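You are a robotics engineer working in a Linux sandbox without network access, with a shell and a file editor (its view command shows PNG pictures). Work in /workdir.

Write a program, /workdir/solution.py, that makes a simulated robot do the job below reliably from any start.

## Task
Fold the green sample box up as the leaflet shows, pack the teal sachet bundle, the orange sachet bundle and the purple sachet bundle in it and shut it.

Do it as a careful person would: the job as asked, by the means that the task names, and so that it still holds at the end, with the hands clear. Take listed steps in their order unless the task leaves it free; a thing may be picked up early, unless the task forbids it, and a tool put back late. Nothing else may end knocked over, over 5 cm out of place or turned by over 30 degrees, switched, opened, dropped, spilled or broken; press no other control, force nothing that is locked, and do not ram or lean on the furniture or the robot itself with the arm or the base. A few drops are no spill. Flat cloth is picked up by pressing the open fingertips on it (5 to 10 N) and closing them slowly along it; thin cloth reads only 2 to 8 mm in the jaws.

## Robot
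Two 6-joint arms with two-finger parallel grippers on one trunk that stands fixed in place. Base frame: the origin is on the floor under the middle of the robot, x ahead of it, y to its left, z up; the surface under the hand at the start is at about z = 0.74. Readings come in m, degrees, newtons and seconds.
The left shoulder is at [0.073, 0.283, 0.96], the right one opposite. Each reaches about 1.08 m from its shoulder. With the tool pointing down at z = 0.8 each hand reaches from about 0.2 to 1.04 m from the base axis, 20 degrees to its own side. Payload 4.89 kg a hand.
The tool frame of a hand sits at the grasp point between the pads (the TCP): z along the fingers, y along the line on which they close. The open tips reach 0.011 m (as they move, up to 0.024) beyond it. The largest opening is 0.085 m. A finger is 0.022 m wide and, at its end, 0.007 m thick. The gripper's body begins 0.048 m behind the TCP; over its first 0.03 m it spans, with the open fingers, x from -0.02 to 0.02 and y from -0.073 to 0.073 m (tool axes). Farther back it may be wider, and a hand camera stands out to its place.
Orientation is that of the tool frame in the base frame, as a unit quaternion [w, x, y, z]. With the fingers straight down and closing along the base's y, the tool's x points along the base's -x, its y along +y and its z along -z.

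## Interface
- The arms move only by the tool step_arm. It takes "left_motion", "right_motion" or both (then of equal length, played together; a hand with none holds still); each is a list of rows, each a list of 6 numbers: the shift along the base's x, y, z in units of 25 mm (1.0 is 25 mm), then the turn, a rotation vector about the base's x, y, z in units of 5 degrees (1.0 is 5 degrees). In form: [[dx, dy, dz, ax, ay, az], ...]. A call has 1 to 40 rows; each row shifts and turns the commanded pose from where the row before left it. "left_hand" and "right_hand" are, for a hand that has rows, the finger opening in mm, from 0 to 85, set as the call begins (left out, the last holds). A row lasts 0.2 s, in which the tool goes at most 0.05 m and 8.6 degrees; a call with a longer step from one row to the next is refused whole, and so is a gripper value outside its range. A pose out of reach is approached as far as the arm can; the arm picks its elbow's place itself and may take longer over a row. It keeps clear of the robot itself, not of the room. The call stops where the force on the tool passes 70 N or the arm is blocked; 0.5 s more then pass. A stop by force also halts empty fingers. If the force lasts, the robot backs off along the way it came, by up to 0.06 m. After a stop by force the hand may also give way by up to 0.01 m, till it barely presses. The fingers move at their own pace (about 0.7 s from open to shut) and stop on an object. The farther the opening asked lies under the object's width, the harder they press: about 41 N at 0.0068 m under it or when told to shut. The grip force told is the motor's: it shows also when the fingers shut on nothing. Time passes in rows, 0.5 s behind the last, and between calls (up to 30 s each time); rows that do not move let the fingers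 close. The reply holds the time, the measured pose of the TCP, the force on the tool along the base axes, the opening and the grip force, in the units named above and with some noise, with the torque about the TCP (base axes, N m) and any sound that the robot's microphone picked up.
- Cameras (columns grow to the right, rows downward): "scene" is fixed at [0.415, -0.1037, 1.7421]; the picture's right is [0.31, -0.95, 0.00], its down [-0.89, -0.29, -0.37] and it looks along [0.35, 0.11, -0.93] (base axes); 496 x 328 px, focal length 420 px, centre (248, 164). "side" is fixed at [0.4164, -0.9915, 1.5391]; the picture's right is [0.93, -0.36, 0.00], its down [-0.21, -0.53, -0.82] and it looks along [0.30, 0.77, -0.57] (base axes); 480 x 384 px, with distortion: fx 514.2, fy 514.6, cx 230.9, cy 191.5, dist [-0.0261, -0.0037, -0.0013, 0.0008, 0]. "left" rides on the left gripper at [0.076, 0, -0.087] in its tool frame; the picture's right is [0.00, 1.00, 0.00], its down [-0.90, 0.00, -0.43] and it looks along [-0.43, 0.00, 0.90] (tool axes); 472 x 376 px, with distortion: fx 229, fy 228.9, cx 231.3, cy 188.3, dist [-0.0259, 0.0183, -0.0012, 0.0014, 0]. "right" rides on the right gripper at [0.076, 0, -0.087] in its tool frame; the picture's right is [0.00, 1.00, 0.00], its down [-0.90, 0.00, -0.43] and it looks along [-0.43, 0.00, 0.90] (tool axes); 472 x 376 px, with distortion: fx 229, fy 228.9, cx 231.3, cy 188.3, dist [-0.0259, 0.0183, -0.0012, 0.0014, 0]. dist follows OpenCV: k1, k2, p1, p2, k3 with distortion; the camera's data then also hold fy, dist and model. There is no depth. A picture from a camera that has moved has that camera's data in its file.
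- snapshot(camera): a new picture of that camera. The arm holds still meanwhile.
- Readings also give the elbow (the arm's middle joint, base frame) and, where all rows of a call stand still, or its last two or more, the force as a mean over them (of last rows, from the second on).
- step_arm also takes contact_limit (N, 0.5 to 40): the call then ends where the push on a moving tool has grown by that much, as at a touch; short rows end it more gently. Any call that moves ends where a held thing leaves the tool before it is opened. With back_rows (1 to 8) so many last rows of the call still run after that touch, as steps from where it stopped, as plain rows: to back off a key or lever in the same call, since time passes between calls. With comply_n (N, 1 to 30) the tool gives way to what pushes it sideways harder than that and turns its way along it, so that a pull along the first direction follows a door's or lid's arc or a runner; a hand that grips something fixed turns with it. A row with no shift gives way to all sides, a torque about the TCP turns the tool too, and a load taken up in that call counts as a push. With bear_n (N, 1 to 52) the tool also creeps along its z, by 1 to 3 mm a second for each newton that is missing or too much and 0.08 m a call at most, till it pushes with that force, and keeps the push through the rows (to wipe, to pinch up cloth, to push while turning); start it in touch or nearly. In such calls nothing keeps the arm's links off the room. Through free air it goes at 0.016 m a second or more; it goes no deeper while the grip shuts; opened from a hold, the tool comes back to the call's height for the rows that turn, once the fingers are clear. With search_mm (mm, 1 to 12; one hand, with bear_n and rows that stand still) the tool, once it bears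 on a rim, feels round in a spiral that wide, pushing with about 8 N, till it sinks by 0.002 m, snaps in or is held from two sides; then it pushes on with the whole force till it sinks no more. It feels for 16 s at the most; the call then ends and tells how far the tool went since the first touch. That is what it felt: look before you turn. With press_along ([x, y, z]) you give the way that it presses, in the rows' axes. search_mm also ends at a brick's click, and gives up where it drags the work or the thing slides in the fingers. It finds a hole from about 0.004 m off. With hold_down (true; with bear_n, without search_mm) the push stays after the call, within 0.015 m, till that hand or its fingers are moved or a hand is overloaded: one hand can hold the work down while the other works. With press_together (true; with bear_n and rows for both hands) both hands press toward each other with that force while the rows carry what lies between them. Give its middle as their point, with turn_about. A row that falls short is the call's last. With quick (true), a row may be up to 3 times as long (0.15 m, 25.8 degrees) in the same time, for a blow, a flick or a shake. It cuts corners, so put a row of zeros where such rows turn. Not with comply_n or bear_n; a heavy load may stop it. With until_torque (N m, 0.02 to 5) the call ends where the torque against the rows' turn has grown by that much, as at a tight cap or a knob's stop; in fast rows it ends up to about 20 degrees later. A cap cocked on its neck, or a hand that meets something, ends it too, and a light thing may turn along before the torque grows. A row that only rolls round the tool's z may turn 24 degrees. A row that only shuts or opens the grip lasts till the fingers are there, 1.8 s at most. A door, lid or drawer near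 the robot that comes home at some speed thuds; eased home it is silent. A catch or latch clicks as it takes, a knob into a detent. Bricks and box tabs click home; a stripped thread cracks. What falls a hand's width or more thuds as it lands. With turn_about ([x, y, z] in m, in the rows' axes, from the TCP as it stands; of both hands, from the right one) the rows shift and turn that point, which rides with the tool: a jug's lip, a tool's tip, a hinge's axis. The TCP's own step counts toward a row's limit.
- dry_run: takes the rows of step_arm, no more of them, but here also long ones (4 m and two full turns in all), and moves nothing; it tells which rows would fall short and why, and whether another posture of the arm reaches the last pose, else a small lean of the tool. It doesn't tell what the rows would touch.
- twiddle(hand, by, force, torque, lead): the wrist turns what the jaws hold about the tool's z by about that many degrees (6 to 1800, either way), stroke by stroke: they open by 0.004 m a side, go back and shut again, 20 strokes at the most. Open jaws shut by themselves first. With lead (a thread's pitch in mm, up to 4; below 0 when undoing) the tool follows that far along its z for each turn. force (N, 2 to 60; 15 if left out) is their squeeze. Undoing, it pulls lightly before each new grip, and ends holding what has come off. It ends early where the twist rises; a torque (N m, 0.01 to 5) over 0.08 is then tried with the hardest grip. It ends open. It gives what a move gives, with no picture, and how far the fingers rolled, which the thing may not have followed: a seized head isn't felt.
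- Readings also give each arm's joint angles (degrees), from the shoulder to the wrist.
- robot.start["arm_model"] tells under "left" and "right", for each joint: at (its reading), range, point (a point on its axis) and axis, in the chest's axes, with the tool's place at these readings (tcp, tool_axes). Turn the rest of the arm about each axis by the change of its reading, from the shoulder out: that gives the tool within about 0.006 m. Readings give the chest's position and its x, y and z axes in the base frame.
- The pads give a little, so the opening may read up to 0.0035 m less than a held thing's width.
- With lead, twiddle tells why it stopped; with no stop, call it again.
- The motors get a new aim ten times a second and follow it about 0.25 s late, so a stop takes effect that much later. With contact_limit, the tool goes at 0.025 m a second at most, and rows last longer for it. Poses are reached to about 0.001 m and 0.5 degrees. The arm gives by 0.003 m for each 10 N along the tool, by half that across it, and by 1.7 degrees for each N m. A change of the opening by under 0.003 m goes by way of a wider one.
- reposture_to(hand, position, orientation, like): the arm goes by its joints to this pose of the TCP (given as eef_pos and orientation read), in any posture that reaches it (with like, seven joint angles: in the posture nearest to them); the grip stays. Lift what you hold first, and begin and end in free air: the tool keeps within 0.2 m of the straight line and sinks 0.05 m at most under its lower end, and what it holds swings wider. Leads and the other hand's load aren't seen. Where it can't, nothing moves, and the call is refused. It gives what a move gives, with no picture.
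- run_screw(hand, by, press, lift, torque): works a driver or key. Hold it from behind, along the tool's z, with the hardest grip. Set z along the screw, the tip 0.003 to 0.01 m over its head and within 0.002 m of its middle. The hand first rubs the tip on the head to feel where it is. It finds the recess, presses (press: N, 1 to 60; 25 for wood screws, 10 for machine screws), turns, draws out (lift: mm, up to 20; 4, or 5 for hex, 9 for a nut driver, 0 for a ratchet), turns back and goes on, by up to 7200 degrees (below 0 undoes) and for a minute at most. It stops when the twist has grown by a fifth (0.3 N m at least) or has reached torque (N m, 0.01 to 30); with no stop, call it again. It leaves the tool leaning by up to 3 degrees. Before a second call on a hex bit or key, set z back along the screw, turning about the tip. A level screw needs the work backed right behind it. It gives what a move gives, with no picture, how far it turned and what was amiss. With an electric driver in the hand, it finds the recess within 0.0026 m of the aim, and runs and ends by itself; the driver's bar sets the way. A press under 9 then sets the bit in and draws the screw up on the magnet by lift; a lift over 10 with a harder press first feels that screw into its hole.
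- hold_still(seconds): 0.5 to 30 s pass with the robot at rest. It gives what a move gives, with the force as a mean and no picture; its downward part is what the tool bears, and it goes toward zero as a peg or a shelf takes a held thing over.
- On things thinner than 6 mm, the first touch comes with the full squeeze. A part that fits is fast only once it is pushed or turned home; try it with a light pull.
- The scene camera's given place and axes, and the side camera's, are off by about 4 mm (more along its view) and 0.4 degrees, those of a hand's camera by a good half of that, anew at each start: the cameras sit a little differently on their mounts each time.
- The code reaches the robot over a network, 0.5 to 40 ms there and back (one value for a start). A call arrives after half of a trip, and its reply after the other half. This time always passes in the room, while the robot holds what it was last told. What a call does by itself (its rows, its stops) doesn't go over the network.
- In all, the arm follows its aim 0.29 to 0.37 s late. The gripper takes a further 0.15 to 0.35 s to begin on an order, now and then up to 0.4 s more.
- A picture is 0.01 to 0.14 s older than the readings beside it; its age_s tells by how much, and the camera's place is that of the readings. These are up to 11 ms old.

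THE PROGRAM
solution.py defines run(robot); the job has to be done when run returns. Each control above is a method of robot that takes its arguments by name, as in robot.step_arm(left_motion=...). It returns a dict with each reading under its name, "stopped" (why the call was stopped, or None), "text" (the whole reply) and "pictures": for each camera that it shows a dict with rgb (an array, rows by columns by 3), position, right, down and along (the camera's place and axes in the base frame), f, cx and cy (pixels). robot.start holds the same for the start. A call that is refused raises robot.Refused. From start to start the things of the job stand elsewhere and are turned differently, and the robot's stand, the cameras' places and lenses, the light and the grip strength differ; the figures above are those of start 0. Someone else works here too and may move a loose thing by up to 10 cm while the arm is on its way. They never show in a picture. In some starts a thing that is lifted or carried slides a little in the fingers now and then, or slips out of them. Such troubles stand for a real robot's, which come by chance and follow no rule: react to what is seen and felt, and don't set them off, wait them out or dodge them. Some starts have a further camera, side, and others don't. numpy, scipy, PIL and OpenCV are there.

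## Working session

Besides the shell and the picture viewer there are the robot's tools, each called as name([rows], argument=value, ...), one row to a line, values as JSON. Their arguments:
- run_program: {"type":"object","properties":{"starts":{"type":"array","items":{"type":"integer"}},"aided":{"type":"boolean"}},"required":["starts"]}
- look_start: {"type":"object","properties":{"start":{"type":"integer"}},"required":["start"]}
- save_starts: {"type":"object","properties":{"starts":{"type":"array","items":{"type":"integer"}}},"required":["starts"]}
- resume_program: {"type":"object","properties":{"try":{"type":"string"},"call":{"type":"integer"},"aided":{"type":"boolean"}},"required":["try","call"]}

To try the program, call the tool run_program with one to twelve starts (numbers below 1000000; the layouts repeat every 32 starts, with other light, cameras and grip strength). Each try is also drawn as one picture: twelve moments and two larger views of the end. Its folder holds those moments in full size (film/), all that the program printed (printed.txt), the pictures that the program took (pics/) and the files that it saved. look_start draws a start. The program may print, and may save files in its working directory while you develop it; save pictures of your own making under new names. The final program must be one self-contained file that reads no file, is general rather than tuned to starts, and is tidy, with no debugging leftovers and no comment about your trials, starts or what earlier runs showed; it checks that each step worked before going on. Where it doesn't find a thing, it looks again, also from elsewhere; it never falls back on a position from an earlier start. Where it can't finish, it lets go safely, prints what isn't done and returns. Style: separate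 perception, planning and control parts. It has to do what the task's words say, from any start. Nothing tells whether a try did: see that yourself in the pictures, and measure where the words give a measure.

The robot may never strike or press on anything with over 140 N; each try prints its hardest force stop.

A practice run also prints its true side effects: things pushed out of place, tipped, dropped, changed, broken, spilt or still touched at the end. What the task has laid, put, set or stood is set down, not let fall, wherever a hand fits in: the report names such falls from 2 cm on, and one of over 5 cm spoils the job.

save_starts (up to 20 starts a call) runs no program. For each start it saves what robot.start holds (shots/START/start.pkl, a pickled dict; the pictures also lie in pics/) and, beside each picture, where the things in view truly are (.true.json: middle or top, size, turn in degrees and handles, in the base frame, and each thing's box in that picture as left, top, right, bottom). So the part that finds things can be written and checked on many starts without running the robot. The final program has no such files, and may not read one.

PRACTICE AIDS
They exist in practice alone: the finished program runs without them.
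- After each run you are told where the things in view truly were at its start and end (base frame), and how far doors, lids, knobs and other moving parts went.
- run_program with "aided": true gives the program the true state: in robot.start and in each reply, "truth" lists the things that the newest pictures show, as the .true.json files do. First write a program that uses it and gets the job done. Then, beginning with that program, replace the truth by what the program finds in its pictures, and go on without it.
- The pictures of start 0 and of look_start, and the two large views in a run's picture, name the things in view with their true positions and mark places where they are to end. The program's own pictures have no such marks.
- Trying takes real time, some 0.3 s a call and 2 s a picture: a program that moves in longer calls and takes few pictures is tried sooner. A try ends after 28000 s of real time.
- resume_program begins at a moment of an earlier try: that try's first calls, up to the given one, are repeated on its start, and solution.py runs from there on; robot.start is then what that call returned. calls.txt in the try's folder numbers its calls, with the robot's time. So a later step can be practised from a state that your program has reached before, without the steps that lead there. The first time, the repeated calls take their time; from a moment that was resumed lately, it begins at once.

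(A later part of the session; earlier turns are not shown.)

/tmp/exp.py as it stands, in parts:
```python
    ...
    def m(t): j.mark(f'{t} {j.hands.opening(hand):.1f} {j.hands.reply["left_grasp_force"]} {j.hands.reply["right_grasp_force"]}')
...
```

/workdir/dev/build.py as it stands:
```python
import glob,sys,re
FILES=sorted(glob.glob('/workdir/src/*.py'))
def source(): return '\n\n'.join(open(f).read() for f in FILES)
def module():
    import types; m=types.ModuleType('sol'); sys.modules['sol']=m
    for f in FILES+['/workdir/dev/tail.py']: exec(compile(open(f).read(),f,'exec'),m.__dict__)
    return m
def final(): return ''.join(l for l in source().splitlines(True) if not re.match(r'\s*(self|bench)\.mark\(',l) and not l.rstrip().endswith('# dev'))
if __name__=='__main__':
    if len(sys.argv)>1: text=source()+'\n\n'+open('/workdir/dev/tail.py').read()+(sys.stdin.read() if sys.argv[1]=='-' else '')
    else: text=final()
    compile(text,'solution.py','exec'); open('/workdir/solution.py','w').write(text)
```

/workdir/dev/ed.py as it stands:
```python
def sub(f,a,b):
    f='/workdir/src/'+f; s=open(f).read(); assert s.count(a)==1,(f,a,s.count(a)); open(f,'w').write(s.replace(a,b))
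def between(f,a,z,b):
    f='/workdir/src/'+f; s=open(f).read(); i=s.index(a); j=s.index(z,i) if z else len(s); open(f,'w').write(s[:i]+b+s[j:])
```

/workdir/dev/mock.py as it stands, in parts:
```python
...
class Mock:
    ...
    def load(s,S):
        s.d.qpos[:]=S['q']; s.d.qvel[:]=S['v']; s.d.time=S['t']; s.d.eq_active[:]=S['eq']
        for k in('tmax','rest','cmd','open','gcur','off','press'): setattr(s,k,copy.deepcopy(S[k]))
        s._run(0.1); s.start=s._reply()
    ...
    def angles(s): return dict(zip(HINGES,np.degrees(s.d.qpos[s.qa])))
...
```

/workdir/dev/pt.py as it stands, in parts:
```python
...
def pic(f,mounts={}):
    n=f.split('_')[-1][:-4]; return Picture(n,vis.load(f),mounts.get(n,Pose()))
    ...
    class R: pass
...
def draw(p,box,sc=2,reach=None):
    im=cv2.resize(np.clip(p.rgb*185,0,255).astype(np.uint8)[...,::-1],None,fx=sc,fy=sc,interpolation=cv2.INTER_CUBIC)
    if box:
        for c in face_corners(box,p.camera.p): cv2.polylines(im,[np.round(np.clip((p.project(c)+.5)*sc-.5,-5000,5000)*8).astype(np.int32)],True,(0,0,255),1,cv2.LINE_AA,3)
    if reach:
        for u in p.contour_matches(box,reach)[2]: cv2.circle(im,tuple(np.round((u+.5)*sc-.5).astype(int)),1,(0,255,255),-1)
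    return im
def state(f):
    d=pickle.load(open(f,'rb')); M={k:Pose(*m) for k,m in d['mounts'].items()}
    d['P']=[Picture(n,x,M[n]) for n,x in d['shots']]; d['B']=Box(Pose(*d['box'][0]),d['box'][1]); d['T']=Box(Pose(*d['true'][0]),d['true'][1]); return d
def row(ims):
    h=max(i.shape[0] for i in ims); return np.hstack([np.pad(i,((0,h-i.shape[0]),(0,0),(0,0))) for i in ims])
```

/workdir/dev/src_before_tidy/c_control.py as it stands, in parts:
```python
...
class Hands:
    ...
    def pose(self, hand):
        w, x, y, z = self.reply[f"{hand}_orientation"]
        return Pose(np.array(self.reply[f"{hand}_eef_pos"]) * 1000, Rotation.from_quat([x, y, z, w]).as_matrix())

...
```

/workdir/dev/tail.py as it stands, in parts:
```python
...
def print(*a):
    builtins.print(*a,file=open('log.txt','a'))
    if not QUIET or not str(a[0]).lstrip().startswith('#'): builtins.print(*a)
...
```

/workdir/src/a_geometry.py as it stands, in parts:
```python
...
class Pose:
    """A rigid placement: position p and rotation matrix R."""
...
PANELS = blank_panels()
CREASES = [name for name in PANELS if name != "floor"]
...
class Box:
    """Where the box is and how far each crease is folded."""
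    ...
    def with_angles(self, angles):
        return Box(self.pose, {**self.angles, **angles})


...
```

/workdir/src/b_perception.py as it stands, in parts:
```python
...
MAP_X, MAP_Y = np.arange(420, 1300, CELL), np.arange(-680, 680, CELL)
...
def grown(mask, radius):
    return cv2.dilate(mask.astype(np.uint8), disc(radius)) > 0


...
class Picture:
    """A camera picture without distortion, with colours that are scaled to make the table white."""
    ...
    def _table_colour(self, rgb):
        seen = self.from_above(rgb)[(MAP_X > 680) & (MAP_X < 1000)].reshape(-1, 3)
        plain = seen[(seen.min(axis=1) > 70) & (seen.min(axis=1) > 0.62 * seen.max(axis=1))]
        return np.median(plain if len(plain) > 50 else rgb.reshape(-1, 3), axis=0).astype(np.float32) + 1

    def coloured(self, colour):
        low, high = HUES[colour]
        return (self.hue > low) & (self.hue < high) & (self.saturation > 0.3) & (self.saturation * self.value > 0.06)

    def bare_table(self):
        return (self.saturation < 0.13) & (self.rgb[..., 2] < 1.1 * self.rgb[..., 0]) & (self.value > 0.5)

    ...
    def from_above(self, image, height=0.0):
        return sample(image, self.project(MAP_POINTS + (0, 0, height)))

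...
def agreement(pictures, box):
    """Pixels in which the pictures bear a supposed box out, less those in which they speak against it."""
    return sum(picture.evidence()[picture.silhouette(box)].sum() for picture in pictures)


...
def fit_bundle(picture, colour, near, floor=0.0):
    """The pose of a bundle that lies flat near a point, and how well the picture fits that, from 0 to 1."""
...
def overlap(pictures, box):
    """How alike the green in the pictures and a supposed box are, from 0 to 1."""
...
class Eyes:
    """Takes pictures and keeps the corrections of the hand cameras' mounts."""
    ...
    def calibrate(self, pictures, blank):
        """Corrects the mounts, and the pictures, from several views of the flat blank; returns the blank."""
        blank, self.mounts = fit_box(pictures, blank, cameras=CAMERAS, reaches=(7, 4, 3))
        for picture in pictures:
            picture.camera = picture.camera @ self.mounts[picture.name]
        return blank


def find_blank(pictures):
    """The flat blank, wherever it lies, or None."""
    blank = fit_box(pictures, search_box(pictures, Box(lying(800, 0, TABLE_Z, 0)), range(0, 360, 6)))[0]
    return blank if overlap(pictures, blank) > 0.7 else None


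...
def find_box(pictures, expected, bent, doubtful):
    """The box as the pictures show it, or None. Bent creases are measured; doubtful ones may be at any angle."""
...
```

View /workdir/runs/063_start121/film.png

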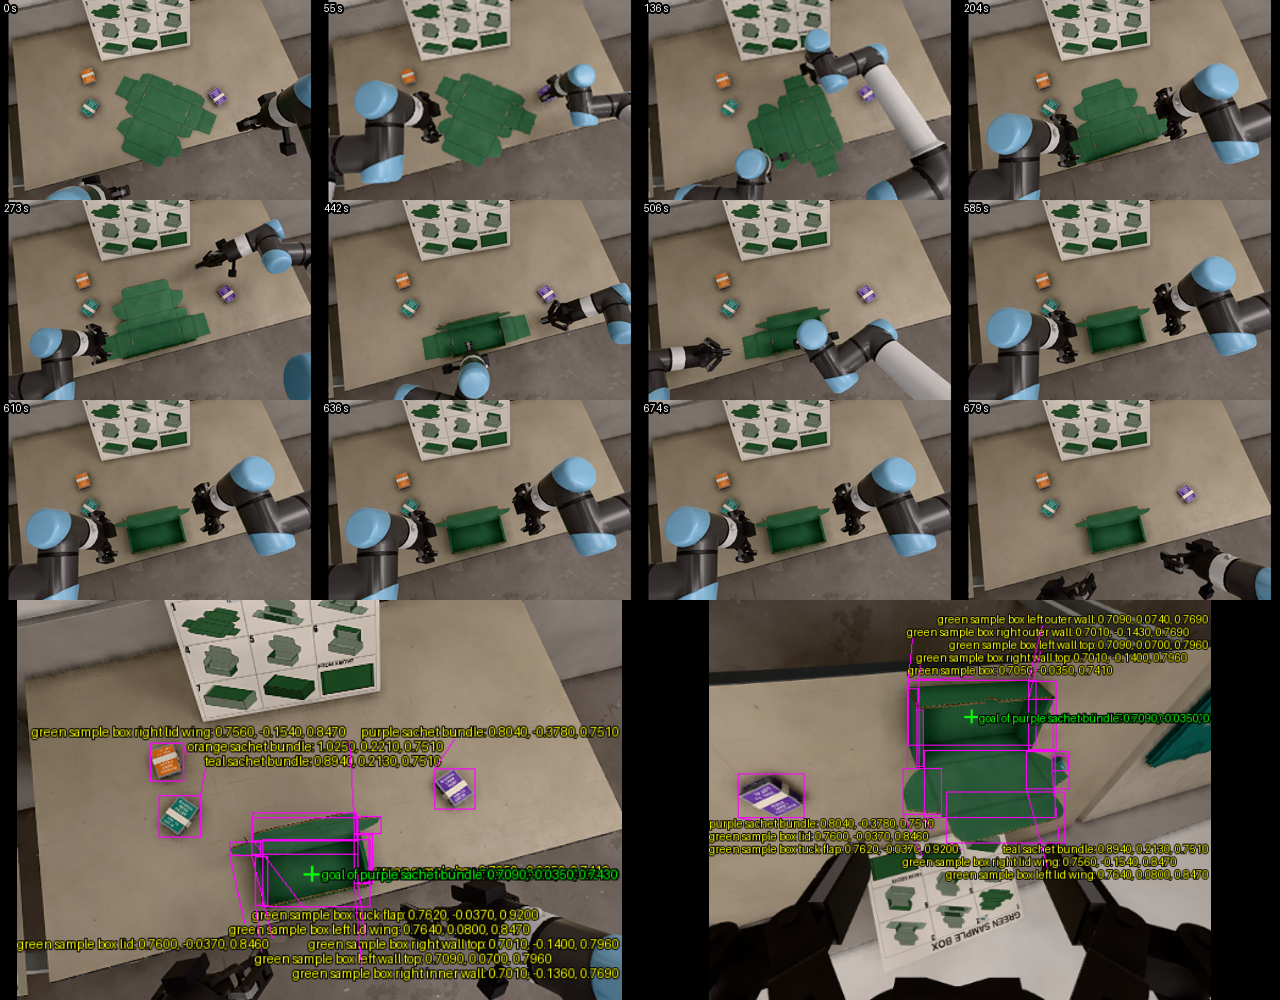

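```bash
cd /workdir; cp solution.py dev/solution_063.py; ls runs/063_start121 runs/063_start121/film; ls runs/063_start121/pics | grep png | tr '\n' ' '; cat dev/pt.py; cat dev/tail.py
```

```text
runs/063_start121:
calls.txt
film
film.png
pics
printed.txt
solution.py

runs/063_start121/film:
00_0s.png
01_55s.png
02_136s.png
03_204s.png
04_273s.png
05_442s.png
06_506s.png
07_585s.png
08_610s.png
09_636s.png
10_674s.png
11_679s.png
000_left.png 000_right.png 000_scene.png 000_side.png 002_scene.png 003_left.png 004_right.png 007_scene.png 008_left.png 009_right.png 011_scene.png 012_left.png 013_right.png 015_scene.png 016_left.png 017_right.png 020_right.png 031_right.png 033_scene.png 034_left.png 035_right.png 038_left.png 049_left.png 052_scene.png 053_left.png 054_right.png 059_scene.png 071_scene.png 072_left.png 073_right.png 078_scene.png 090_scene.png 091_left.png 092_right.png 095_scene.png 107_scene.png 108_left.png 109_right.png 112_scene.png 133_scene.png 134_left.png 135_right.png 137_scene.png 144_scene.png 145_left.png 146_right.png 149_scene.png 165_scene.png 166_left.png 167_right.png 170_scene.png 188_scene.png 189_left.png 190_right.png 193_scene.png 211_scene.png 212_left.png 213_right.png 217_scene.png 246_scene.png 247_left.png 248_right.png 252_scene.png 283_scene.png 284_left.png 285_right.png 287_left.png 290_scene.png 291_left.png 292_right.png 294_scene.png 295_left.png 296_right.png 298_left.png 301_scene.png 302_left.png 303_right.png 305_scene.png 306_left.png 307_right.png 309_left.png 312_scene.png 313_left.png 314_right.png 316_scene.png 317_left.png 318_right.png 320_left.png 323_scene.png 324_left.png 325_right.png 327_scene.png 328_left.png 329_right.png 331_left.png 334_scene.png 335_left.png 336_right.png 338_scene.png 339_left.png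 340_right.png 342_left.png 345_scene.png 346_left.png 347_right.png 349_scene.png 350_left.png 351_right.png 353_left.png 356_scene.png 357_left.png 358_right.png 360_scene.png 361_left.png 362_right.png 364_left.png 367_scene.png 368_left.png 369_right.png 371_scene.png 372_left.png 373_right.png 375_left.png 378_scene.png 379_left.png 380_right.png 382_scene.png 383_left.png 384_right.png import sys,glob,json,time; sys.path.insert(0,'/workdir/dev')
import build,vis,cv2
S=build.module()
globals().update({k:v for k,v in vars(S).items() if not k.startswith('__')})
def pic(f,mounts={}):
    n=f.split('_')[-1][:-4]; return Picture(n,vis.load(f),mounts.get(n,Pose()))
def truth(s):
    T={}
    for f in glob.glob(f'/workdir/shots/{s%32}/pics/*.true.json'):
        d=json.load(open(f))
        for t in (d if isinstance(d,list) else d['things']): T[t['name']]=t
    class R: pass
    r=R(); r.things=r.seen=T
    return Spy.pose(r),T
def draw(p,box,sc=2,reach=None):
    im=cv2.resize(np.clip(p.rgb*185,0,255).astype(np.uint8)[...,::-1],None,fx=sc,fy=sc,interpolation=cv2.INTER_CUBIC)
    if box:
        for c in face_corners(box,p.camera.p): cv2.polylines(im,[np.round(np.clip((p.project(c)+.5)*sc-.5,-5000,5000)*8).astype(np.int32)],True,(0,0,255),1,cv2.LINE_AA,3)
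    if reach:
        for u in p.contour_matches(box,reach)[2]: cv2.circle(im,tuple(np.round((u+.5)*sc-.5).astype(int)),1,(0,255,255),-1)
    return im
def state(f):
    d=pickle.load(open(f,'rb')); M={k:Pose(*m) for k,m in d['mounts'].items()}
    d['P']=[Picture(n,x,M[n]) for n,x in d['shots']]; d['B']=Box(Pose(*d['box'][0]),d['box'][1]); d['T']=Box(Pose(*d['true'][0]),d['true'][1]); return d
def row(ims):
    h=max(i.shape[0] for i in ims); return np.hstack([np.pad(i,((0,h-i.shape[0]),(0,0),(0,0))) for i in ims])
# ---- dev harness
import pickle,time,traceback
np.set_printoptions(precision=1,suppress=True,linewidth=220)
import builtins
QUIET=False
def print(*a):
    builtins.print(*a,file=open('log.txt','a'))
    if not QUIET or not str(a[0]).lstrip().startswith('#'): builtins.print(*a)
def ab(n): return ''.join(w[0] for w in n.split()) if ' ' in n else n
def key(n): return n[17:].replace('lid wing','wing').replace('wall top','top').replace(' wall','').replace('tuck flap','flap')
class Spy:
    def __init__(s,robot):
        s._r=robot; s.start=robot.start; s.Refused=robot.Refused; s.ang=dict.fromkeys(CREASES,0.); s.fresh=set(); s.things={}; s.n=0; s.shots=[]; s.kind=''; s.note(robot.start,'')
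    def note(s,r,kind):
        s.last=r
        if not(kind==s.kind=='snapshot'): s.fresh=set(); s.seen={}
        s.kind=kind
        for t in r.get('truth',()):
            s.things[t['name']]=t; s.seen[t['name']]=t
            if 'now' in t: s.ang[key(t['name'])]=t['now']; s.fresh.add(key(t['name']))
        if kind=='snapshot': s.shots=s.shots[-8:]+list(r['pictures'].items())
        for l in r.get('text','').split('\n'):
            if any(w in l.lower() for w in('short','heard')): print(f'   #{s.n} TEXT',l[:200])
        if r.get('stopped') and "as much as was asked" not in r["stopped"]: print(f'   #{s.n} STOP',r['stopped'][:90])
        return r
    def __getattr__(s,k):
        f=getattr(s._r,k)
        def g(*a,**kw): s.n+=1; return s.note(f(*a,**kw),k)
        return g
    def pose(s):
        b=s.things['green sample box']; A=[(0,0)]; B=[b['centre'][:2]]
        for t in s.seen.values():
            if 'now' in t and key(t['name']) in('front','back','left outer','right outer'): A.append(PANELS[key(t['name'])].pivot); B.append(t['pivot'][:2])
        A=np.array(A,float); B=np.array(B)*1000; yaw=b['yaw']
        if len(A)>2:
            a=A-A.mean(0); c=B-B.mean(0); y=np.degrees(np.arctan2((a[:,0]*c[:,1]-a[:,1]*c[:,0]).sum(),(a*c).sum())); yaw+=np.clip(wrap(y-yaw),-.5,.5)
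        return lying(*(B-A@turn(Z_AXIS,yaw)[:2,:2].T).mean(0),740,yaw)
NET=False
def mark(j,tag,colour=None,pose=None):
    r=j.hands.robot; B=j.box.pose; head=f'#{r.n} {j.hands.reply["time"]:.0f}s {tag}'; aided='green sample box' in r.things
    if tag.split()[0] in getattr(j,'shoot',()):
        for c in getattr(j,'cams',CAMERAS): r.snapshot(camera=c)
    if tag in('look','survey'):
        T=Box(r.pose(),dict(r.ang)) if aided else j.box; d=B.inverse()(T.pose.p)[:2]; dy=wrap(T.pose.yaw-B.yaw)
        P=[Picture(n,x,j.eyes.mounts[n]) for n,x in r.shots[-3:]]
        print(head.upper(),f'{B.p[:2]} {B.yaw:.1f} err{d} {dy:.1f} ov{overlap(P,j.box):.2f}',' '.join(f'{ab(k)}={j.box.angles[k]:.0f}/{v:.0f}'+('' if k in r.fresh else '?') for k,v in T.angles.items() if max(abs(v),abs(j.box.angles[k]))>4 and k not in j.locked),f'cpu{time.process_time():.0f}')
        if tag=='survey': print('   edge',j.table.edge,{c:(p.p[:2],(p.p[:2]-np.array(r.things[c+' sachet bundle']['centre'][:2])*1000) if aided else 0) for c,p in j.bundles.items()})
        tup=lambda p:(p.p,p.R)
        pickle.dump(dict(shots=r.shots[-3:],mounts={k:tup(m) for k,m in j.eyes.mounts.items()},box=(tup(B),j.box.angles),true=(tup(T.pose),T.angles,r.fresh),locked=j.locked,bundles={c:tup(p) for c,p in j.bundles.items()},table=vars(j.table),ask=getattr(j,'ask',None)),open(f'state_{r.n:03d}.pkl','wb'))
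        if aided:
            bad=[k for k in r.fresh if abs(T.angles[k]-j.box.angles[k])>18 and k not in j.locked]
            if bad or np.abs(d).max()>6 or abs(dy)>3: print('   !!!! OFF',bad)
        return
    if not aided: print(head,'FL',B.R.T@j.hands.force('left'),'FR',B.R.T@j.hands.force('right')); return
    if colour:
        t=r.things[colour+' sachet bundle']; c=np.array(t['centre'])*1000
        print(head,'true in box',B.inverse()(c),f"yaw{wrap(t['yaw']-B.yaw-90,180):.0f} t{t['tilt']}",f"err{(pose.p+(0,0,11)-c)} {wrap(pose.yaw-t['yaw'],180):.0f}" if pose else ''); return
    b=r.things['green sample box']; d=B.inverse()(np.array(b['centre'])*1000)-[0,0,1.5]
    print(head,f'd{d} yaw{wrap(b["yaw"]-B.yaw):.0f} t{b["tilt"]}',' '.join(f'{ab(k)}={v:.0f}' for k,v in r.ang.items() if abs(v)>2.5 and k in r.fresh and k not in j.locked),'FL',B.R.T@j.hands.force('left'),'FR',B.R.T@j.hands.force('right'),f"sp{getattr(j.hands,'spare',999):.0f}"); j.hands.spare=999
Bench.mark=mark
_look=Bench.look
def look_(j,expected=()):
    j.ask=((j.box.pose.p,j.box.pose.R),dict(j.box.angles),expected); _look(j,expected)
Bench.look=look_
def restore(robot,path,n=None):
    """bench as saved at a look"""
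    d=pickle.load(open(path,'rb')); r=Spy(robot); r.n=n or int(path[-7:-4])
    if 'left_eef_pos' not in r.start: r.start={**r.start,**robot.hold_still(seconds=.5)}; r.n+=1
    j=Bench(r); j.eyes.mounts={k:Pose(*m) for k,m in d['mounts'].items()}
    j.box=Box(Pose(*d['box'][0]),d['box'][1]); j.locked=d['locked']; j.bundles={c:Pose(*p) for c,p in d['bundles'].items()}
    j.table=Table.__new__(Table); vars(j.table).update(d['table']); return j
_run=run
def run(robot):
    global QUIET; QUIET=True; _run(Spy(robot))
```

```bash
cd /workdir; python3 - <<'E'
import cv2,numpy as np
d='runs/063_start121/pics/'
def L(n,sc=1): 
    im=cv2.imread(d+n+'.png'); im=cv2.resize(im,(472,376)); cv2.putText(im,n,(5,15),0,.5,(0,255,255),1); return im
rows=[np.hstack([L(n) for n in r]) for r in (('166_left','189_left','212_left'),('284_left','211_scene','287_left'))]
cv2.imwrite('/tmp/a.png',np.vstack(rows))
E
sed -n 186,214p runs/063_start121/calls.txt | cut -c1-220
```

```text
186 432.0 s snapshot
187 432.0 s snapshot
188 432.1 s snapshot
189 436.8 s step_arm
190 439.9 s step_arm
191 441.8 s step_arm
192 441.8 s snapshot
193 443.2 s step_arm
194 445.2 s step_arm
195 446.4 s step_arm
196 448.5 s step_arm
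197 449.7 s step_arm
198 451.7 s step_arm
199 454.7 s step_arm
200 459.1 s step_arm
201 462.7 s hold_still
202 466.1 s step_arm
203 468.9 s step_arm
204 472.1 s step_arm
205 474.7 s step_arm
206 476.1 s step_arm
207 477.7 s step_arm
208 479.8 s step_arm
209 480.8 s step_arm
210 482.6 s step_arm
211 483.6 s step_arm
212 485.0 s step_arm
213 486.7 s step_arm
214 488.9 s step_arm
```

View /tmp/a.png

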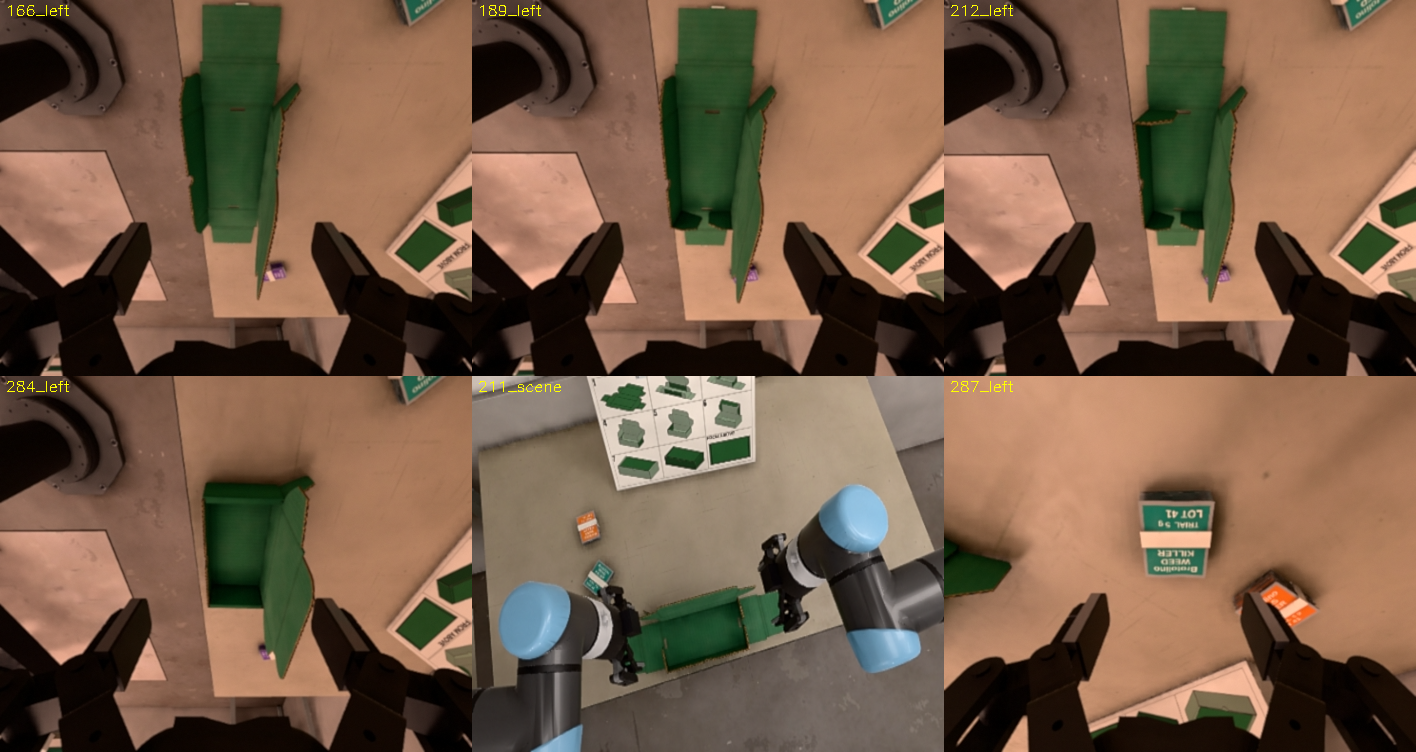

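```bash
cd /workdir/dev; cat > /tmp/t.py <<'E'
import sys; sys.path.insert(0,'/workdir/dev')
from pt import *
d='/workdir/runs/063_start121/pics/'
for n in ('016_left','166_left','212_left','287_left','213_right','211_scene'):
    p=pic(d+n+'.png'); raw=cv2.imread(d+n+'.png')[...,::-1].astype(np.float32)
    seen=p.from_above(raw)[(MAP_X>680)&(MAP_X<1000)].reshape(-1,3); s=seen[seen.min(1)>70]
    print(n,'table colour',p._table_colour(raw),'median bright',np.median(s,0),'plain share',(s.min(1)>.62*s.max(1)).mean().round(2),'green px',p.green.sum(),'teal px',p.coloured('teal').sum(),'hidden',p.hidden.mean().round(2))
p=pic(d+'287_left.png'); m=(p.saturation>.5)&(p.hue>100)&(p.hue<230); m[:,:150]=0; print('teal hue',np.percentile(p.hue[m],[5,25,50,75,95]))
print(fit_bundle(p,'teal',np.array([894,213,740]))[1])
p=pic(d+'212_left.png'); m=(p.saturation>.4)&(p.hue>60)&(p.hue<230); print('green hue',np.percentile(p.hue[m],[5,25,50,75,95]))
ims=[]
for n in ('166_left','212_left','287_left'):
    p=pic(d+n+'.png'); im=draw(p,None,1); ov=im.copy(); ov[p.hidden]=(255,0,0); ov[p.green]=(0,255,0); ov[p.coloured('teal')]=(255,255,0); ims.append(np.vstack([im,ov]))
cv2.imwrite('/tmp/a.png',row(ims))
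E
python3 /tmp/t.py
```

```text
016_left table colour [164.5 114.  122.7] median bright [189.6 137.7 105.4] plain share 0.03 green px 30181 teal px 0 hidden 0.24
166_left table colour [158.9 112.8 119.5] median bright [175.2 127.   97.1] plain share 0.02 green px 19276 teal px 0 hidden 0.25
212_left table colour [156.5 115.6 117.9] median bright [194.1 141.1 108.4] plain share 0.02 green px 19038 teal px 0 hidden 0.27
287_left table colour [157.  134.4 110.7] median bright [185.  134.6 102.7] plain share 0.05 green px 1969 teal px 1375 hidden 0.29
213_right table colour [127.1 114.4  94.7] median bright [126.1 113.4  93.7] plain share 1.0 green px 18659 teal px 3052 hidden 0.26
211_scene table colour [148.5 135.3 115.1] median bright [145.8 135.4 116. ] plain share 0.9 green px 9451 teal px 307 hidden 0.07
teal hue [121.8 170.2 172.5 173.7 174.8]
0.6338009793182353
green hue [ 95.6 123.4 126.5 129.4 131.5]
```

View /tmp/a.png

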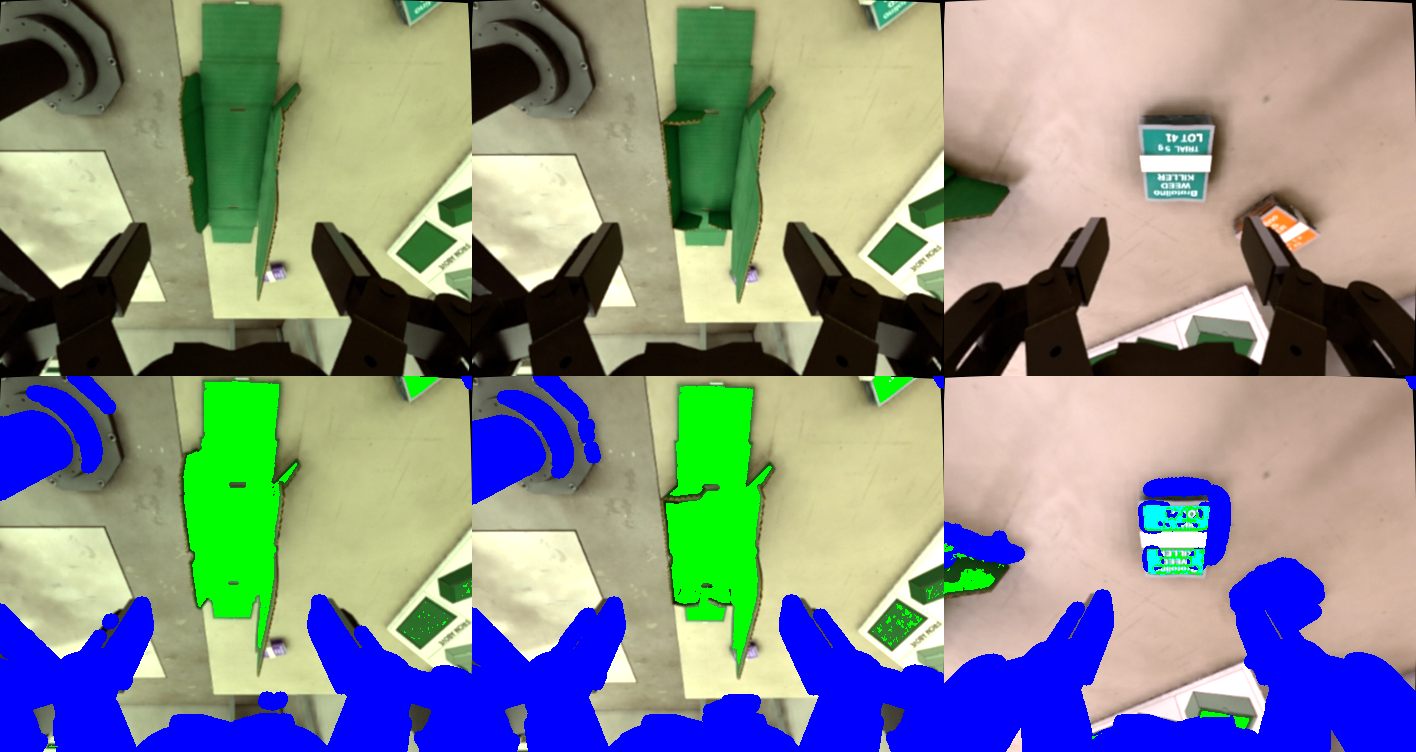

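```bash
cd /workdir/dev; cat > /tmp/t.py <<'E'
import sys; sys.path.insert(0,'/workdir/dev')
from pt import *
import os
d='/workdir/runs/063_start121/pics/'
F=sorted(glob.glob(d+'*.png'))[4:]
tri=[F[i:i+3] for i in range(len(F)-2) if F[i].endswith('scene.png') and F[i+1].endswith('left.png') and F[i+2].endswith('right.png') and int(os.path.basename(F[i+2])[:3])-int(os.path.basename(F[i])[:3])==2]
P=[pic(f) for t in tri[:4] for f in t]; E=Eyes(None); box=E.calibrate(P,find_blank(P[-6:])); M=E.mounts
print({k:(m.p,Rotation.from_matrix(m.R).as_rotvec(degrees=True)) for k,m in M.items()})
T={int(os.path.basename(t[0])[:3]):t for t in tri}
box=find_blank([pic(f,M) for f in T[90]]); ims=[]
for n,exp in ((107,{'front':79}),(133,{'back':52}),(144,{}),(165,{"back": 94, "left back ear": -35, "right back ear": -35}),(188,{'right front ear':86,'right back ear':83}),(211,{'left front ear':86,'left back ear':83})):
    P=[pic(f,M) for f in T[n]]; sup=box.with_angles(exp); bent=[k for k in CREASES if abs(sup.angles[k])>10 or k in exp]
    box=find_box(P,sup,bent,exp); print(n,box.pose.p,round(box.pose.yaw,1),{ab(k):round(v) for k,v in box.angles.items() if abs(v)>2},round(overlap(P,box),2))
    if n>=165: ims.append(draw(P[1],box,2)[:620,300:660])
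print([(a,agreement(P,box.with_angles({'left back ear':a}))) for a in range(-80,121,10)])
ims.append(cv2.resize(draw(P[0],box,3)[600:900,380:1000],None,fx=1,fy=1))
cv2.imwrite('/tmp/a.png',row(ims))
E
python3 /tmp/t.py; grep -n snapshot /workdir/runs/063_start121/calls.txt | sed -n 38,52p | tr '\n' ' '
```

```text
{'scene': (array([ -0.1,   1.3, -10.4]), array([-0.2,  0. ,  0.2])), 'left': (array([ 0.3,  0.2, -1.2]), array([-0.2,  0.1,  0.3])), 'right': (array([-0.1, -1.3,  1.2]), array([-0.3,  0. , -0. ]))}
107 [697.  -39.5 740. ] -86.2 {'front': 80} 0.95
133 [694.8 -37.4 740. ] -84.0 {'front': 76, 'back': 52} 0.6
144 [705.5 -35.  740. ] -90.2 {'front': 76, 'back': 51} 0.6
165 [700.9 -35.1 740. ] -91.5 {'front': 64, 'back': 96, 'lbe': 80, 'rbe': -38} 0.93
188 [701.8 -35.4 740. ] -91.6 {'front': 71, 'back': 94, 'lbe': 80, 'rfe': 87, 'rbe': 83} 0.92
211 [702.8 -34.5 740. ] -91.6 {'front': 74, 'back': 94, 'lfe': 86, 'lbe': 83, 'rfe': 87, 'rbe': 83} 0.9
[(-80, np.float64(38598.0)), (-70, np.float64(38634.0)), (-60, np.float64(38728.0)), (-50, np.float64(38845.0)), (-40, np.float64(38918.0)), (-30, np.float64(38929.0)), (-20, np.float64(38818.0)), (-10, np.float64(38768.0)), (0, np.float64(38842.0)), (10, np.float64(38912.0)), (20, np.float64(38916.0)), (30, np.float64(38934.0)), (40, np.float64(38934.0)), (50, np.float64(38937.0)), (60, np.float64(38934.0)), (70, np.float64(38935.0)), (80, np.float64(38935.0)), (90, np.float64(38933.0)), (100, np.float64(38935.0)), (110, np.float64(38936.0)), (120, np.float64(38936.0))]
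116:116 252.2 s snapshot 118:118 257.1 s snapshot 125:125 265.9 s snapshot 126:126 266.0 s snapshot 127:127 266.0 s snapshot 130:130 272.9 s snapshot 144:144 308.6 s snapshot 145:145 308.7 s snapshot 146:146 308.8 s snapshot 149:149 319.4 s snapshot 165:165 371.8 s snapshot 166:166 371.9 s snapshot 167:167 372.0 s snapshot 170:170 380.7 s snapshot 186:186 432.0 s snapshot 
```

View /tmp/a.png

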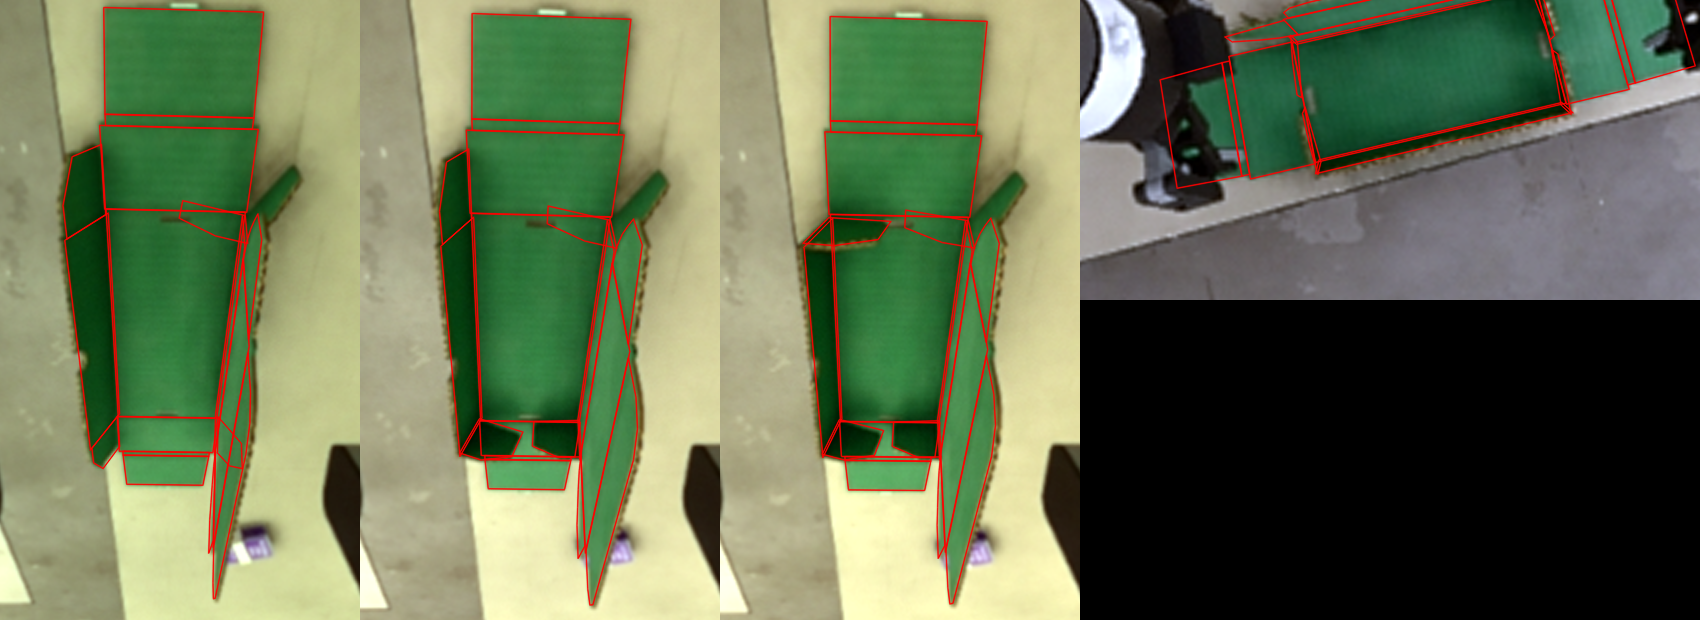

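save_starts(starts=[500,501,502,503,504,505,506,507,508,509,510,511,512,513,514,515,516,517,518,519])

```text
shots/500: start.pkl, pics/000_scene.true.json, pics/000_right.true.json, pics/000_left.true.json, pics/000_side.true.json
shots/501: start.pkl, pics/000_scene.true.json, pics/000_right.true.json, pics/000_left.true.json, pics/000_side.true.json
shots/502: start.pkl, pics/000_scene.true.json, pics/000_right.true.json, pics/000_left.true.json, pics/000_side.true.json
shots/503: start.pkl, pics/000_scene.true.json, pics/000_right.true.json, pics/000_left.true.json, pics/000_side.true.json
shots/504: start.pkl, pics/000_scene.true.json, pics/000_right.true.json, pics/000_left.true.json, pics/000_side.true.json
shots/505: start.pkl, pics/000_scene.true.json, pics/000_right.true.json, pics/000_left.true.json, pics/000_side.true.json
shots/506: start.pkl, pics/000_scene.true.json, pics/000_right.true.json, pics/000_left.true.json, pics/000_side.true.json
shots/507: start.pkl, pics/000_scene.true.json, pics/000_right.true.json, pics/000_left.true.json, pics/000_side.true.json
shots/508: start.pkl, pics/000_scene.true.json, pics/000_right.true.json, pics/000_left.true.json, pics/000_side.true.json
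shots/509: start.pkl, pics/000_scene.true.json, pics/000_right.true.json, pics/000_left.true.json, pics/000_side.true.json
shots/510: start.pkl, pics/000_scene.true.json, pics/000_right.true.json, pics/000_left.true.json, pics/000_side.true.json
shots/511: start.pkl, pics/000_scene.true.json, pics/000_right.true.json, pics/000_left.true.json, pics/000_side.true.json
shots/512: start.pkl, pics/000_scene.true.json, pics/000_right.true.json, pics/000_left.true.json, pics/000_side.true.json
shots/513: start.pkl, pics/000_scene.true.json, pics/000_right.true.json, pics/000_left.true.json, pics/000_side.true.json
shots/514: start.pkl, pics/000_scene.true.json, pics/000_right.true.json, pics/000_left.true.json, pics/000_side.true.json
shots/515: start.pkl, pics/000_scene.true.json, pics/000_right.true.json, pics/000_left.true.json, pics/000_side.true.json
shots/516: start.pkl, pics/000_scene.true.json, pics/000_right.true.json, pics/000_left.true.json, pics/000_side.true.json
shots/517: start.pkl, pics/000_scene.true.json, pics/000_right.true.json, pics/000_left.true.json, pics/000_side.true.json
shots/518: start.pkl, pics/000_scene.true.json, pics/000_right.true.json, pics/000_left.true.json, pics/000_side.true.json
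shots/519: start.pkl, pics/000_scene.true.json, pics/000_right.true.json, pics/000_left.true.json, pics/000_side.true.json
```

save_starts(starts=[520,521,522,523,524,525,526,527,528,529,530,531,532,533,534,535,536,537,538,539])

```text
shots/520: start.pkl, pics/000_scene.true.json, pics/000_right.true.json, pics/000_left.true.json, pics/000_side.true.json
shots/521: start.pkl, pics/000_scene.true.json, pics/000_right.true.json, pics/000_left.true.json, pics/000_side.true.json
shots/522: start.pkl, pics/000_scene.true.json, pics/000_right.true.json, pics/000_left.true.json, pics/000_side.true.json
shots/523: start.pkl, pics/000_scene.true.json, pics/000_right.true.json, pics/000_left.true.json, pics/000_side.true.json
shots/524: start.pkl, pics/000_scene.true.json, pics/000_right.true.json, pics/000_left.true.json, pics/000_side.true.json
shots/525: start.pkl, pics/000_scene.true.json, pics/000_right.true.json, pics/000_left.true.json, pics/000_side.true.json
shots/526: start.pkl, pics/000_scene.true.json, pics/000_right.true.json, pics/000_left.true.json, pics/000_side.true.json
shots/527: start.pkl, pics/000_scene.true.json, pics/000_right.true.json, pics/000_left.true.json, pics/000_side.true.json
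shots/528: start.pkl, pics/000_scene.true.json, pics/000_right.true.json, pics/000_left.true.json, pics/000_side.true.json
shots/529: start.pkl, pics/000_scene.true.json, pics/000_right.true.json, pics/000_left.true.json, pics/000_side.true.json
shots/530: start.pkl, pics/000_scene.true.json, pics/000_right.true.json, pics/000_left.true.json, pics/000_side.true.json
shots/531: start.pkl, pics/000_scene.true.json, pics/000_right.true.json, pics/000_left.true.json, pics/000_side.true.json
shots/532: start.pkl, pics/000_scene.true.json, pics/000_right.true.json, pics/000_left.true.json, pics/000_side.true.json
shots/533: start.pkl, pics/000_scene.true.json, pics/000_right.true.json, pics/000_left.true.json, pics/000_side.true.json
shots/534: start.pkl, pics/000_scene.true.json, pics/000_right.true.json, pics/000_left.true.json, pics/000_side.true.json
shots/535: start.pkl, pics/000_scene.true.json, pics/000_right.true.json, pics/000_left.true.json, pics/000_side.true.json
shots/536: start.pkl, pics/000_scene.true.json, pics/000_right.true.json, pics/000_left.true.json, pics/000_side.true.json
shots/537: start.pkl, pics/000_scene.true.json, pics/000_right.true.json, pics/000_left.true.json, pics/000_side.true.json
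shots/538: start.pkl, pics/000_scene.true.json, pics/000_right.true.json, pics/000_left.true.json, pics/000_side.true.json
shots/539: start.pkl, pics/000_scene.true.json, pics/000_right.true.json, pics/000_left.true.json, pics/000_side.true.json
```

```bash
cd /workdir/dev; nproc; cat > /workdir/dev/wb.py <<'E'
import sys; sys.path.insert(0,'/workdir/dev')
from pt import *
import os
from multiprocessing import Pool
F=sorted(glob.glob('/workdir/shots/*/pics/000_*.png'))+sorted(glob.glob('/workdir/runs/063*/pics/000_*.png'))
F=[f for f in F if 'side' not in f]
def one(f):
    p=pic(f); raw=cv2.imread(f)[...,::-1].astype(np.float32)
    seen=p.from_above(raw)[(MAP_X>680)&(MAP_X<1000)].reshape(-1,3); s=seen[(seen.min(1)>45)&(seen[:,0]>.7*seen[:,1])]
    m=np.median(s,0); c=p._table_colour(raw)
    g=p.hue[(p.saturation>.4)&(p.hue>90)&(p.hue<168)&(p.value>.2)]
    return f,m,c,np.percentile(g,[5,50,95]) if len(g)>300 else np.full(3,np.nan)
if __name__=='__main__':
    with Pool(4) as P: R=P.map(one,F)
    m=np.array([r[1] for r in R]); c=np.array([r[2] for r in R]); g=np.array([r[3] for r in R]); np.set_printoptions(precision=2)
    q=[0,2,10,50,90,98,100]
    print(len(R)); print('R/G',np.percentile(m[:,0]/m[:,1],q)); print('B/G',np.percentile(m[:,2]/m[:,1],q)); print('min/max',np.percentile(m.min(1)/m.max(1),q)); print('min',np.percentile(m.min(1),q)); print('max',np.percentile(m.max(1),q))
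    dev=np.abs(np.log((c/c[:,1:2])/(m/m[:,1:2]))).max(1); print('dev',np.percentile(dev,q))
    for i in np.argsort(-dev)[:10]: print(R[i][0][9:],m[i],c[i],g[i])
    print('green hue',np.nanpercentile(g,q,axis=0).T)
E
python3 wb.py
```

```text
2
252
R/G [0.9  1.02 1.05 1.1  1.15 1.17 1.42]
B/G [0.74 0.81 0.84 0.88 0.93 0.95 1.02]
min/max [0.52 0.7  0.74 0.8  0.88 0.91 0.95]
min [ 90.08 108.62 116.76 137.88 157.06 173.95 187.42]
max [118.88 134.82 147.52 171.01 197.65 216.7  228.36]
dev [0.   0.   0.   0.   0.01 0.03 0.51]
runs/063_start121/pics/000_left.png [177.96 131.19  99.59] [ 95.19 117.    76.  ] [nan nan nan]
shots/529/pics/000_left.png [171.66 121.06  90.08] [118.97 106.07  78.91] [ 98.64 122.22 161.03]
shots/7/pics/000_left.png [170.55 150.85 127.  ] [153.71 149.17 118.87] [nan nan nan]
shots/509/pics/000_right.png [184.57 163.81 144.67] [157.09 143.12 133.89] [138.8  150.23 151.87]
shots/506/pics/000_scene.png [173.96 159.81 142.  ] [169.5  154.62 131.16] [132.67 151.15 154.49]
runs/063_start126/pics/000_scene.png [213.6  196.64 167.9 ] [198.28 188.65 161.7 ] [129.   133.24 149.13]
runs/063_start100/pics/000_scene.png [176.7  164.48 136.92] [171.37 154.98 127.59] [134.85 155.36 157.6 ]
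shots/7/pics/000_scene.png [177.14 161.41 139.67] [169.49 153.34 129.02] [136.66 156.15 158.74]
runs/063_start109/pics/000_scene.png [152.84 150.66 141.21] [159.04 152.69 142.88] [149.18 156.66 158.5 ]
shots/5/pics/000_scene.png [174.92 164.18 147.62] [169.3  154.82 138.61] [148.62 159.16 161.2 ]
green hue [[ 98.64 132.84 139.68 149.32 157.39 158.75 159.76]
 [122.22 151.06 155.02 157.91 160.13 160.96 161.35]
 [149.13 154.48 157.46 159.91 161.83 162.55 162.88]]
```

```bash
cd /workdir/dev; python3 - <<'E'
from ed import *
sub('b_perception.py','''        plain = seen[(seen.min(axis=1) > 70) & (seen.min(axis=1) > 0.62 * seen.max(axis=1))]
''','''        plain = seen[(seen.min(axis=1) > 55) & (seen[:, 0] > 0.66 * seen[:, 1])]      # neither dark nor green
''')
E
cat > /tmp/t.py <<'E'
import sys; sys.path.insert(0,'/workdir/dev')
from pt import *
d='/workdir/runs/063_start121/pics/'
for f in [d+n+'.png' for n in ('016_left','134_left','212_left','287_left','038_left','213_right')]+['/workdir/shots/529/pics/000_left.png']:
    p=pic(f); g=p.hue[(p.saturation>.4)&(p.hue>90)&(p.hue<168)&(p.value>.2)]; t=p.hue[(p.saturation>.4)&(p.hue>168)&(p.hue<220)&(p.value>.4)]
    print(f[-16:],'green',np.percentile(g,[2,10,50,90,98]) if len(g) else '','teal',np.percentile(t,[5,25,50,75,95]) if len(t)>30 else '', 'bare',p.bare_table().mean().round(2))
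print(fit_bundle(pic(d+'287_left.png'),'teal',np.array([894,213,740]))[1],fit_bundle(pic(d+'038_left.png'),'orange',np.array([1040,194,740]))[1])
E
python3 /tmp/t.py
cat > reg.py <<'E'
"""regression of find_box on recorded looks; negative cases use the pictures from before a fold"""
from pt import *
from multiprocessing import Pool
cv2.setNumThreads(1)
def ev_old(self): return np.where(self.hidden,0.,np.where(self.green,1.,-1.))
def band(r):
    def ev(self):
        if not hasattr(self,'_e'): self._e=np.where(self.green,1.,np.where(self.hidden|grown(self.green,r),0.,-1.))
        return self._e
    return ev
def cases(runs,want):
    for r in runs:
        F=sorted(glob.glob(r+'/state_*.pkl')); prev=None
        for f in F:
            d=pickle.load(open(f,'rb'))
            if d['ask'] and d['ask'][2] and want(d['ask'][2]): yield f,prev
            prev=f
def solve(P,d):
    (p,R),ang,exp=d['ask']; sup=Box(Pose(p,R),dict(ang)).with_angles(dict(exp)); L=d['locked']
    bent=[n for n in CREASES if n not in L and (abs(sup.angles[n])>10 or n in exp or PANELS[n].parent in L)]
    return find_box(P,sup,bent,exp)
def margins(a):
    f,prev=a; d=state(f); exp=d['ask'][2]; out=[]
    for tag,s in (('pos',d),('neg',state(prev))):
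        for name in exp:
            if 'ear' not in name or exp[name]<0: continue
            row=[]
            for ev in (ev_old,band(1),band(2),band(3)):
                Picture.evidence=ev
                for p in s['P']: p.__dict__.pop('_e',None)
                m=lambda a:agreement(s['P'],s['B'].with_angles({name:a}))
                row.append(max(m(a) for a in range(-50,21,10))-m(85))
            out.append((tag,ab(name),row))
    return out
if __name__=='__main__':
    runs=sorted(glob.glob('/workdir/runs/06[12]_*'))
    with Pool(2) as P: R=sum(P.map(margins,list(cases(runs,lambda e:any('ear' in k and v>0 for k,v in e.items())))),[])
    for tag in('pos','neg'):
        for n in('lfe','lbe','rfe','rbe'):
            a=np.array([r[2] for r in R if r[:2]==(tag,n)]); print(tag,n,len(a),'min',a.min(0),'med',np.median(a,0),'max',a.max(0))
E
time python3 reg.py
```

```text
ics/016_left.png green [129.1 144.1 150.2 152.6 153.8] teal  bare 0.44
ics/134_left.png green [122.6 133.2 145.9 150.2 151.6] teal [173.6 174.8 175.7 176.6 181. ] bare 0.46
ics/212_left.png green [115.8 132.8 145.2 149.1 152.3] teal [177.8 179.2 180.2 184.3 189. ] bare 0.49
ics/287_left.png green [ 95.7 109.7 124.5 132.  134. ] teal [175.9 178.6 180.  182.  188.5] bare 0.69
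ics/038_left.png green [125.2 133.3 137.4 140.7 145.9] teal  bare 0.46
cs/213_right.png green [129.5 141.1 151.5 156.6 157.8] teal [181.4 182.9 183.6 184.2 187.9] bare 0.46
ics/000_left.png green [131.4 152.2 155.5 157.6 158.9] teal [177.5 180.7 182.3 183.8 190.7] bare 0.57
0.918708832366568 0.7490665409883721
pos lfe 22 min [-295. -276. -220. -169.] med [-224.  -208.  -157.5 -111. ] max [-164. -150. -102.  -70.]
pos lbe 22 min [-31. -28. -15.  -9.] med [-22.5 -19.   -8.   -2. ] max [-12. -11.  -2.   1.]
pos rfe 22 min [-342. -331. -265. -204.] med [-260.  -246.5 -189.5 -139.5] max [-199. -178. -129.  -90.]
pos rbe 22 min [-36. -25. -15.  -8.] med [-22. -18. -10.  -5.] max [-13.  -8.  -3.   2.]
neg lfe 22 min [306. 374. 396. 397.] med [445.  491.  517.5 522. ] max [579. 632. 640. 639.]
neg lbe 22 min [ 91. 137. 180. 195.] med [186.  224.5 254.  266.5] max [246. 279. 310. 328.]
neg rfe 22 min [542. 621. 638. 637.] med [682.5 727.  731.5 730. ] max [787. 830. 837. 835.]
neg rbe 22 min [  1.  78. 164. 188.] med [107.5 145.  196.  223.5] max [228. 281. 361. 380.]
real	0m37.884s
user	1m6.006s
sys	0m2.663s
```

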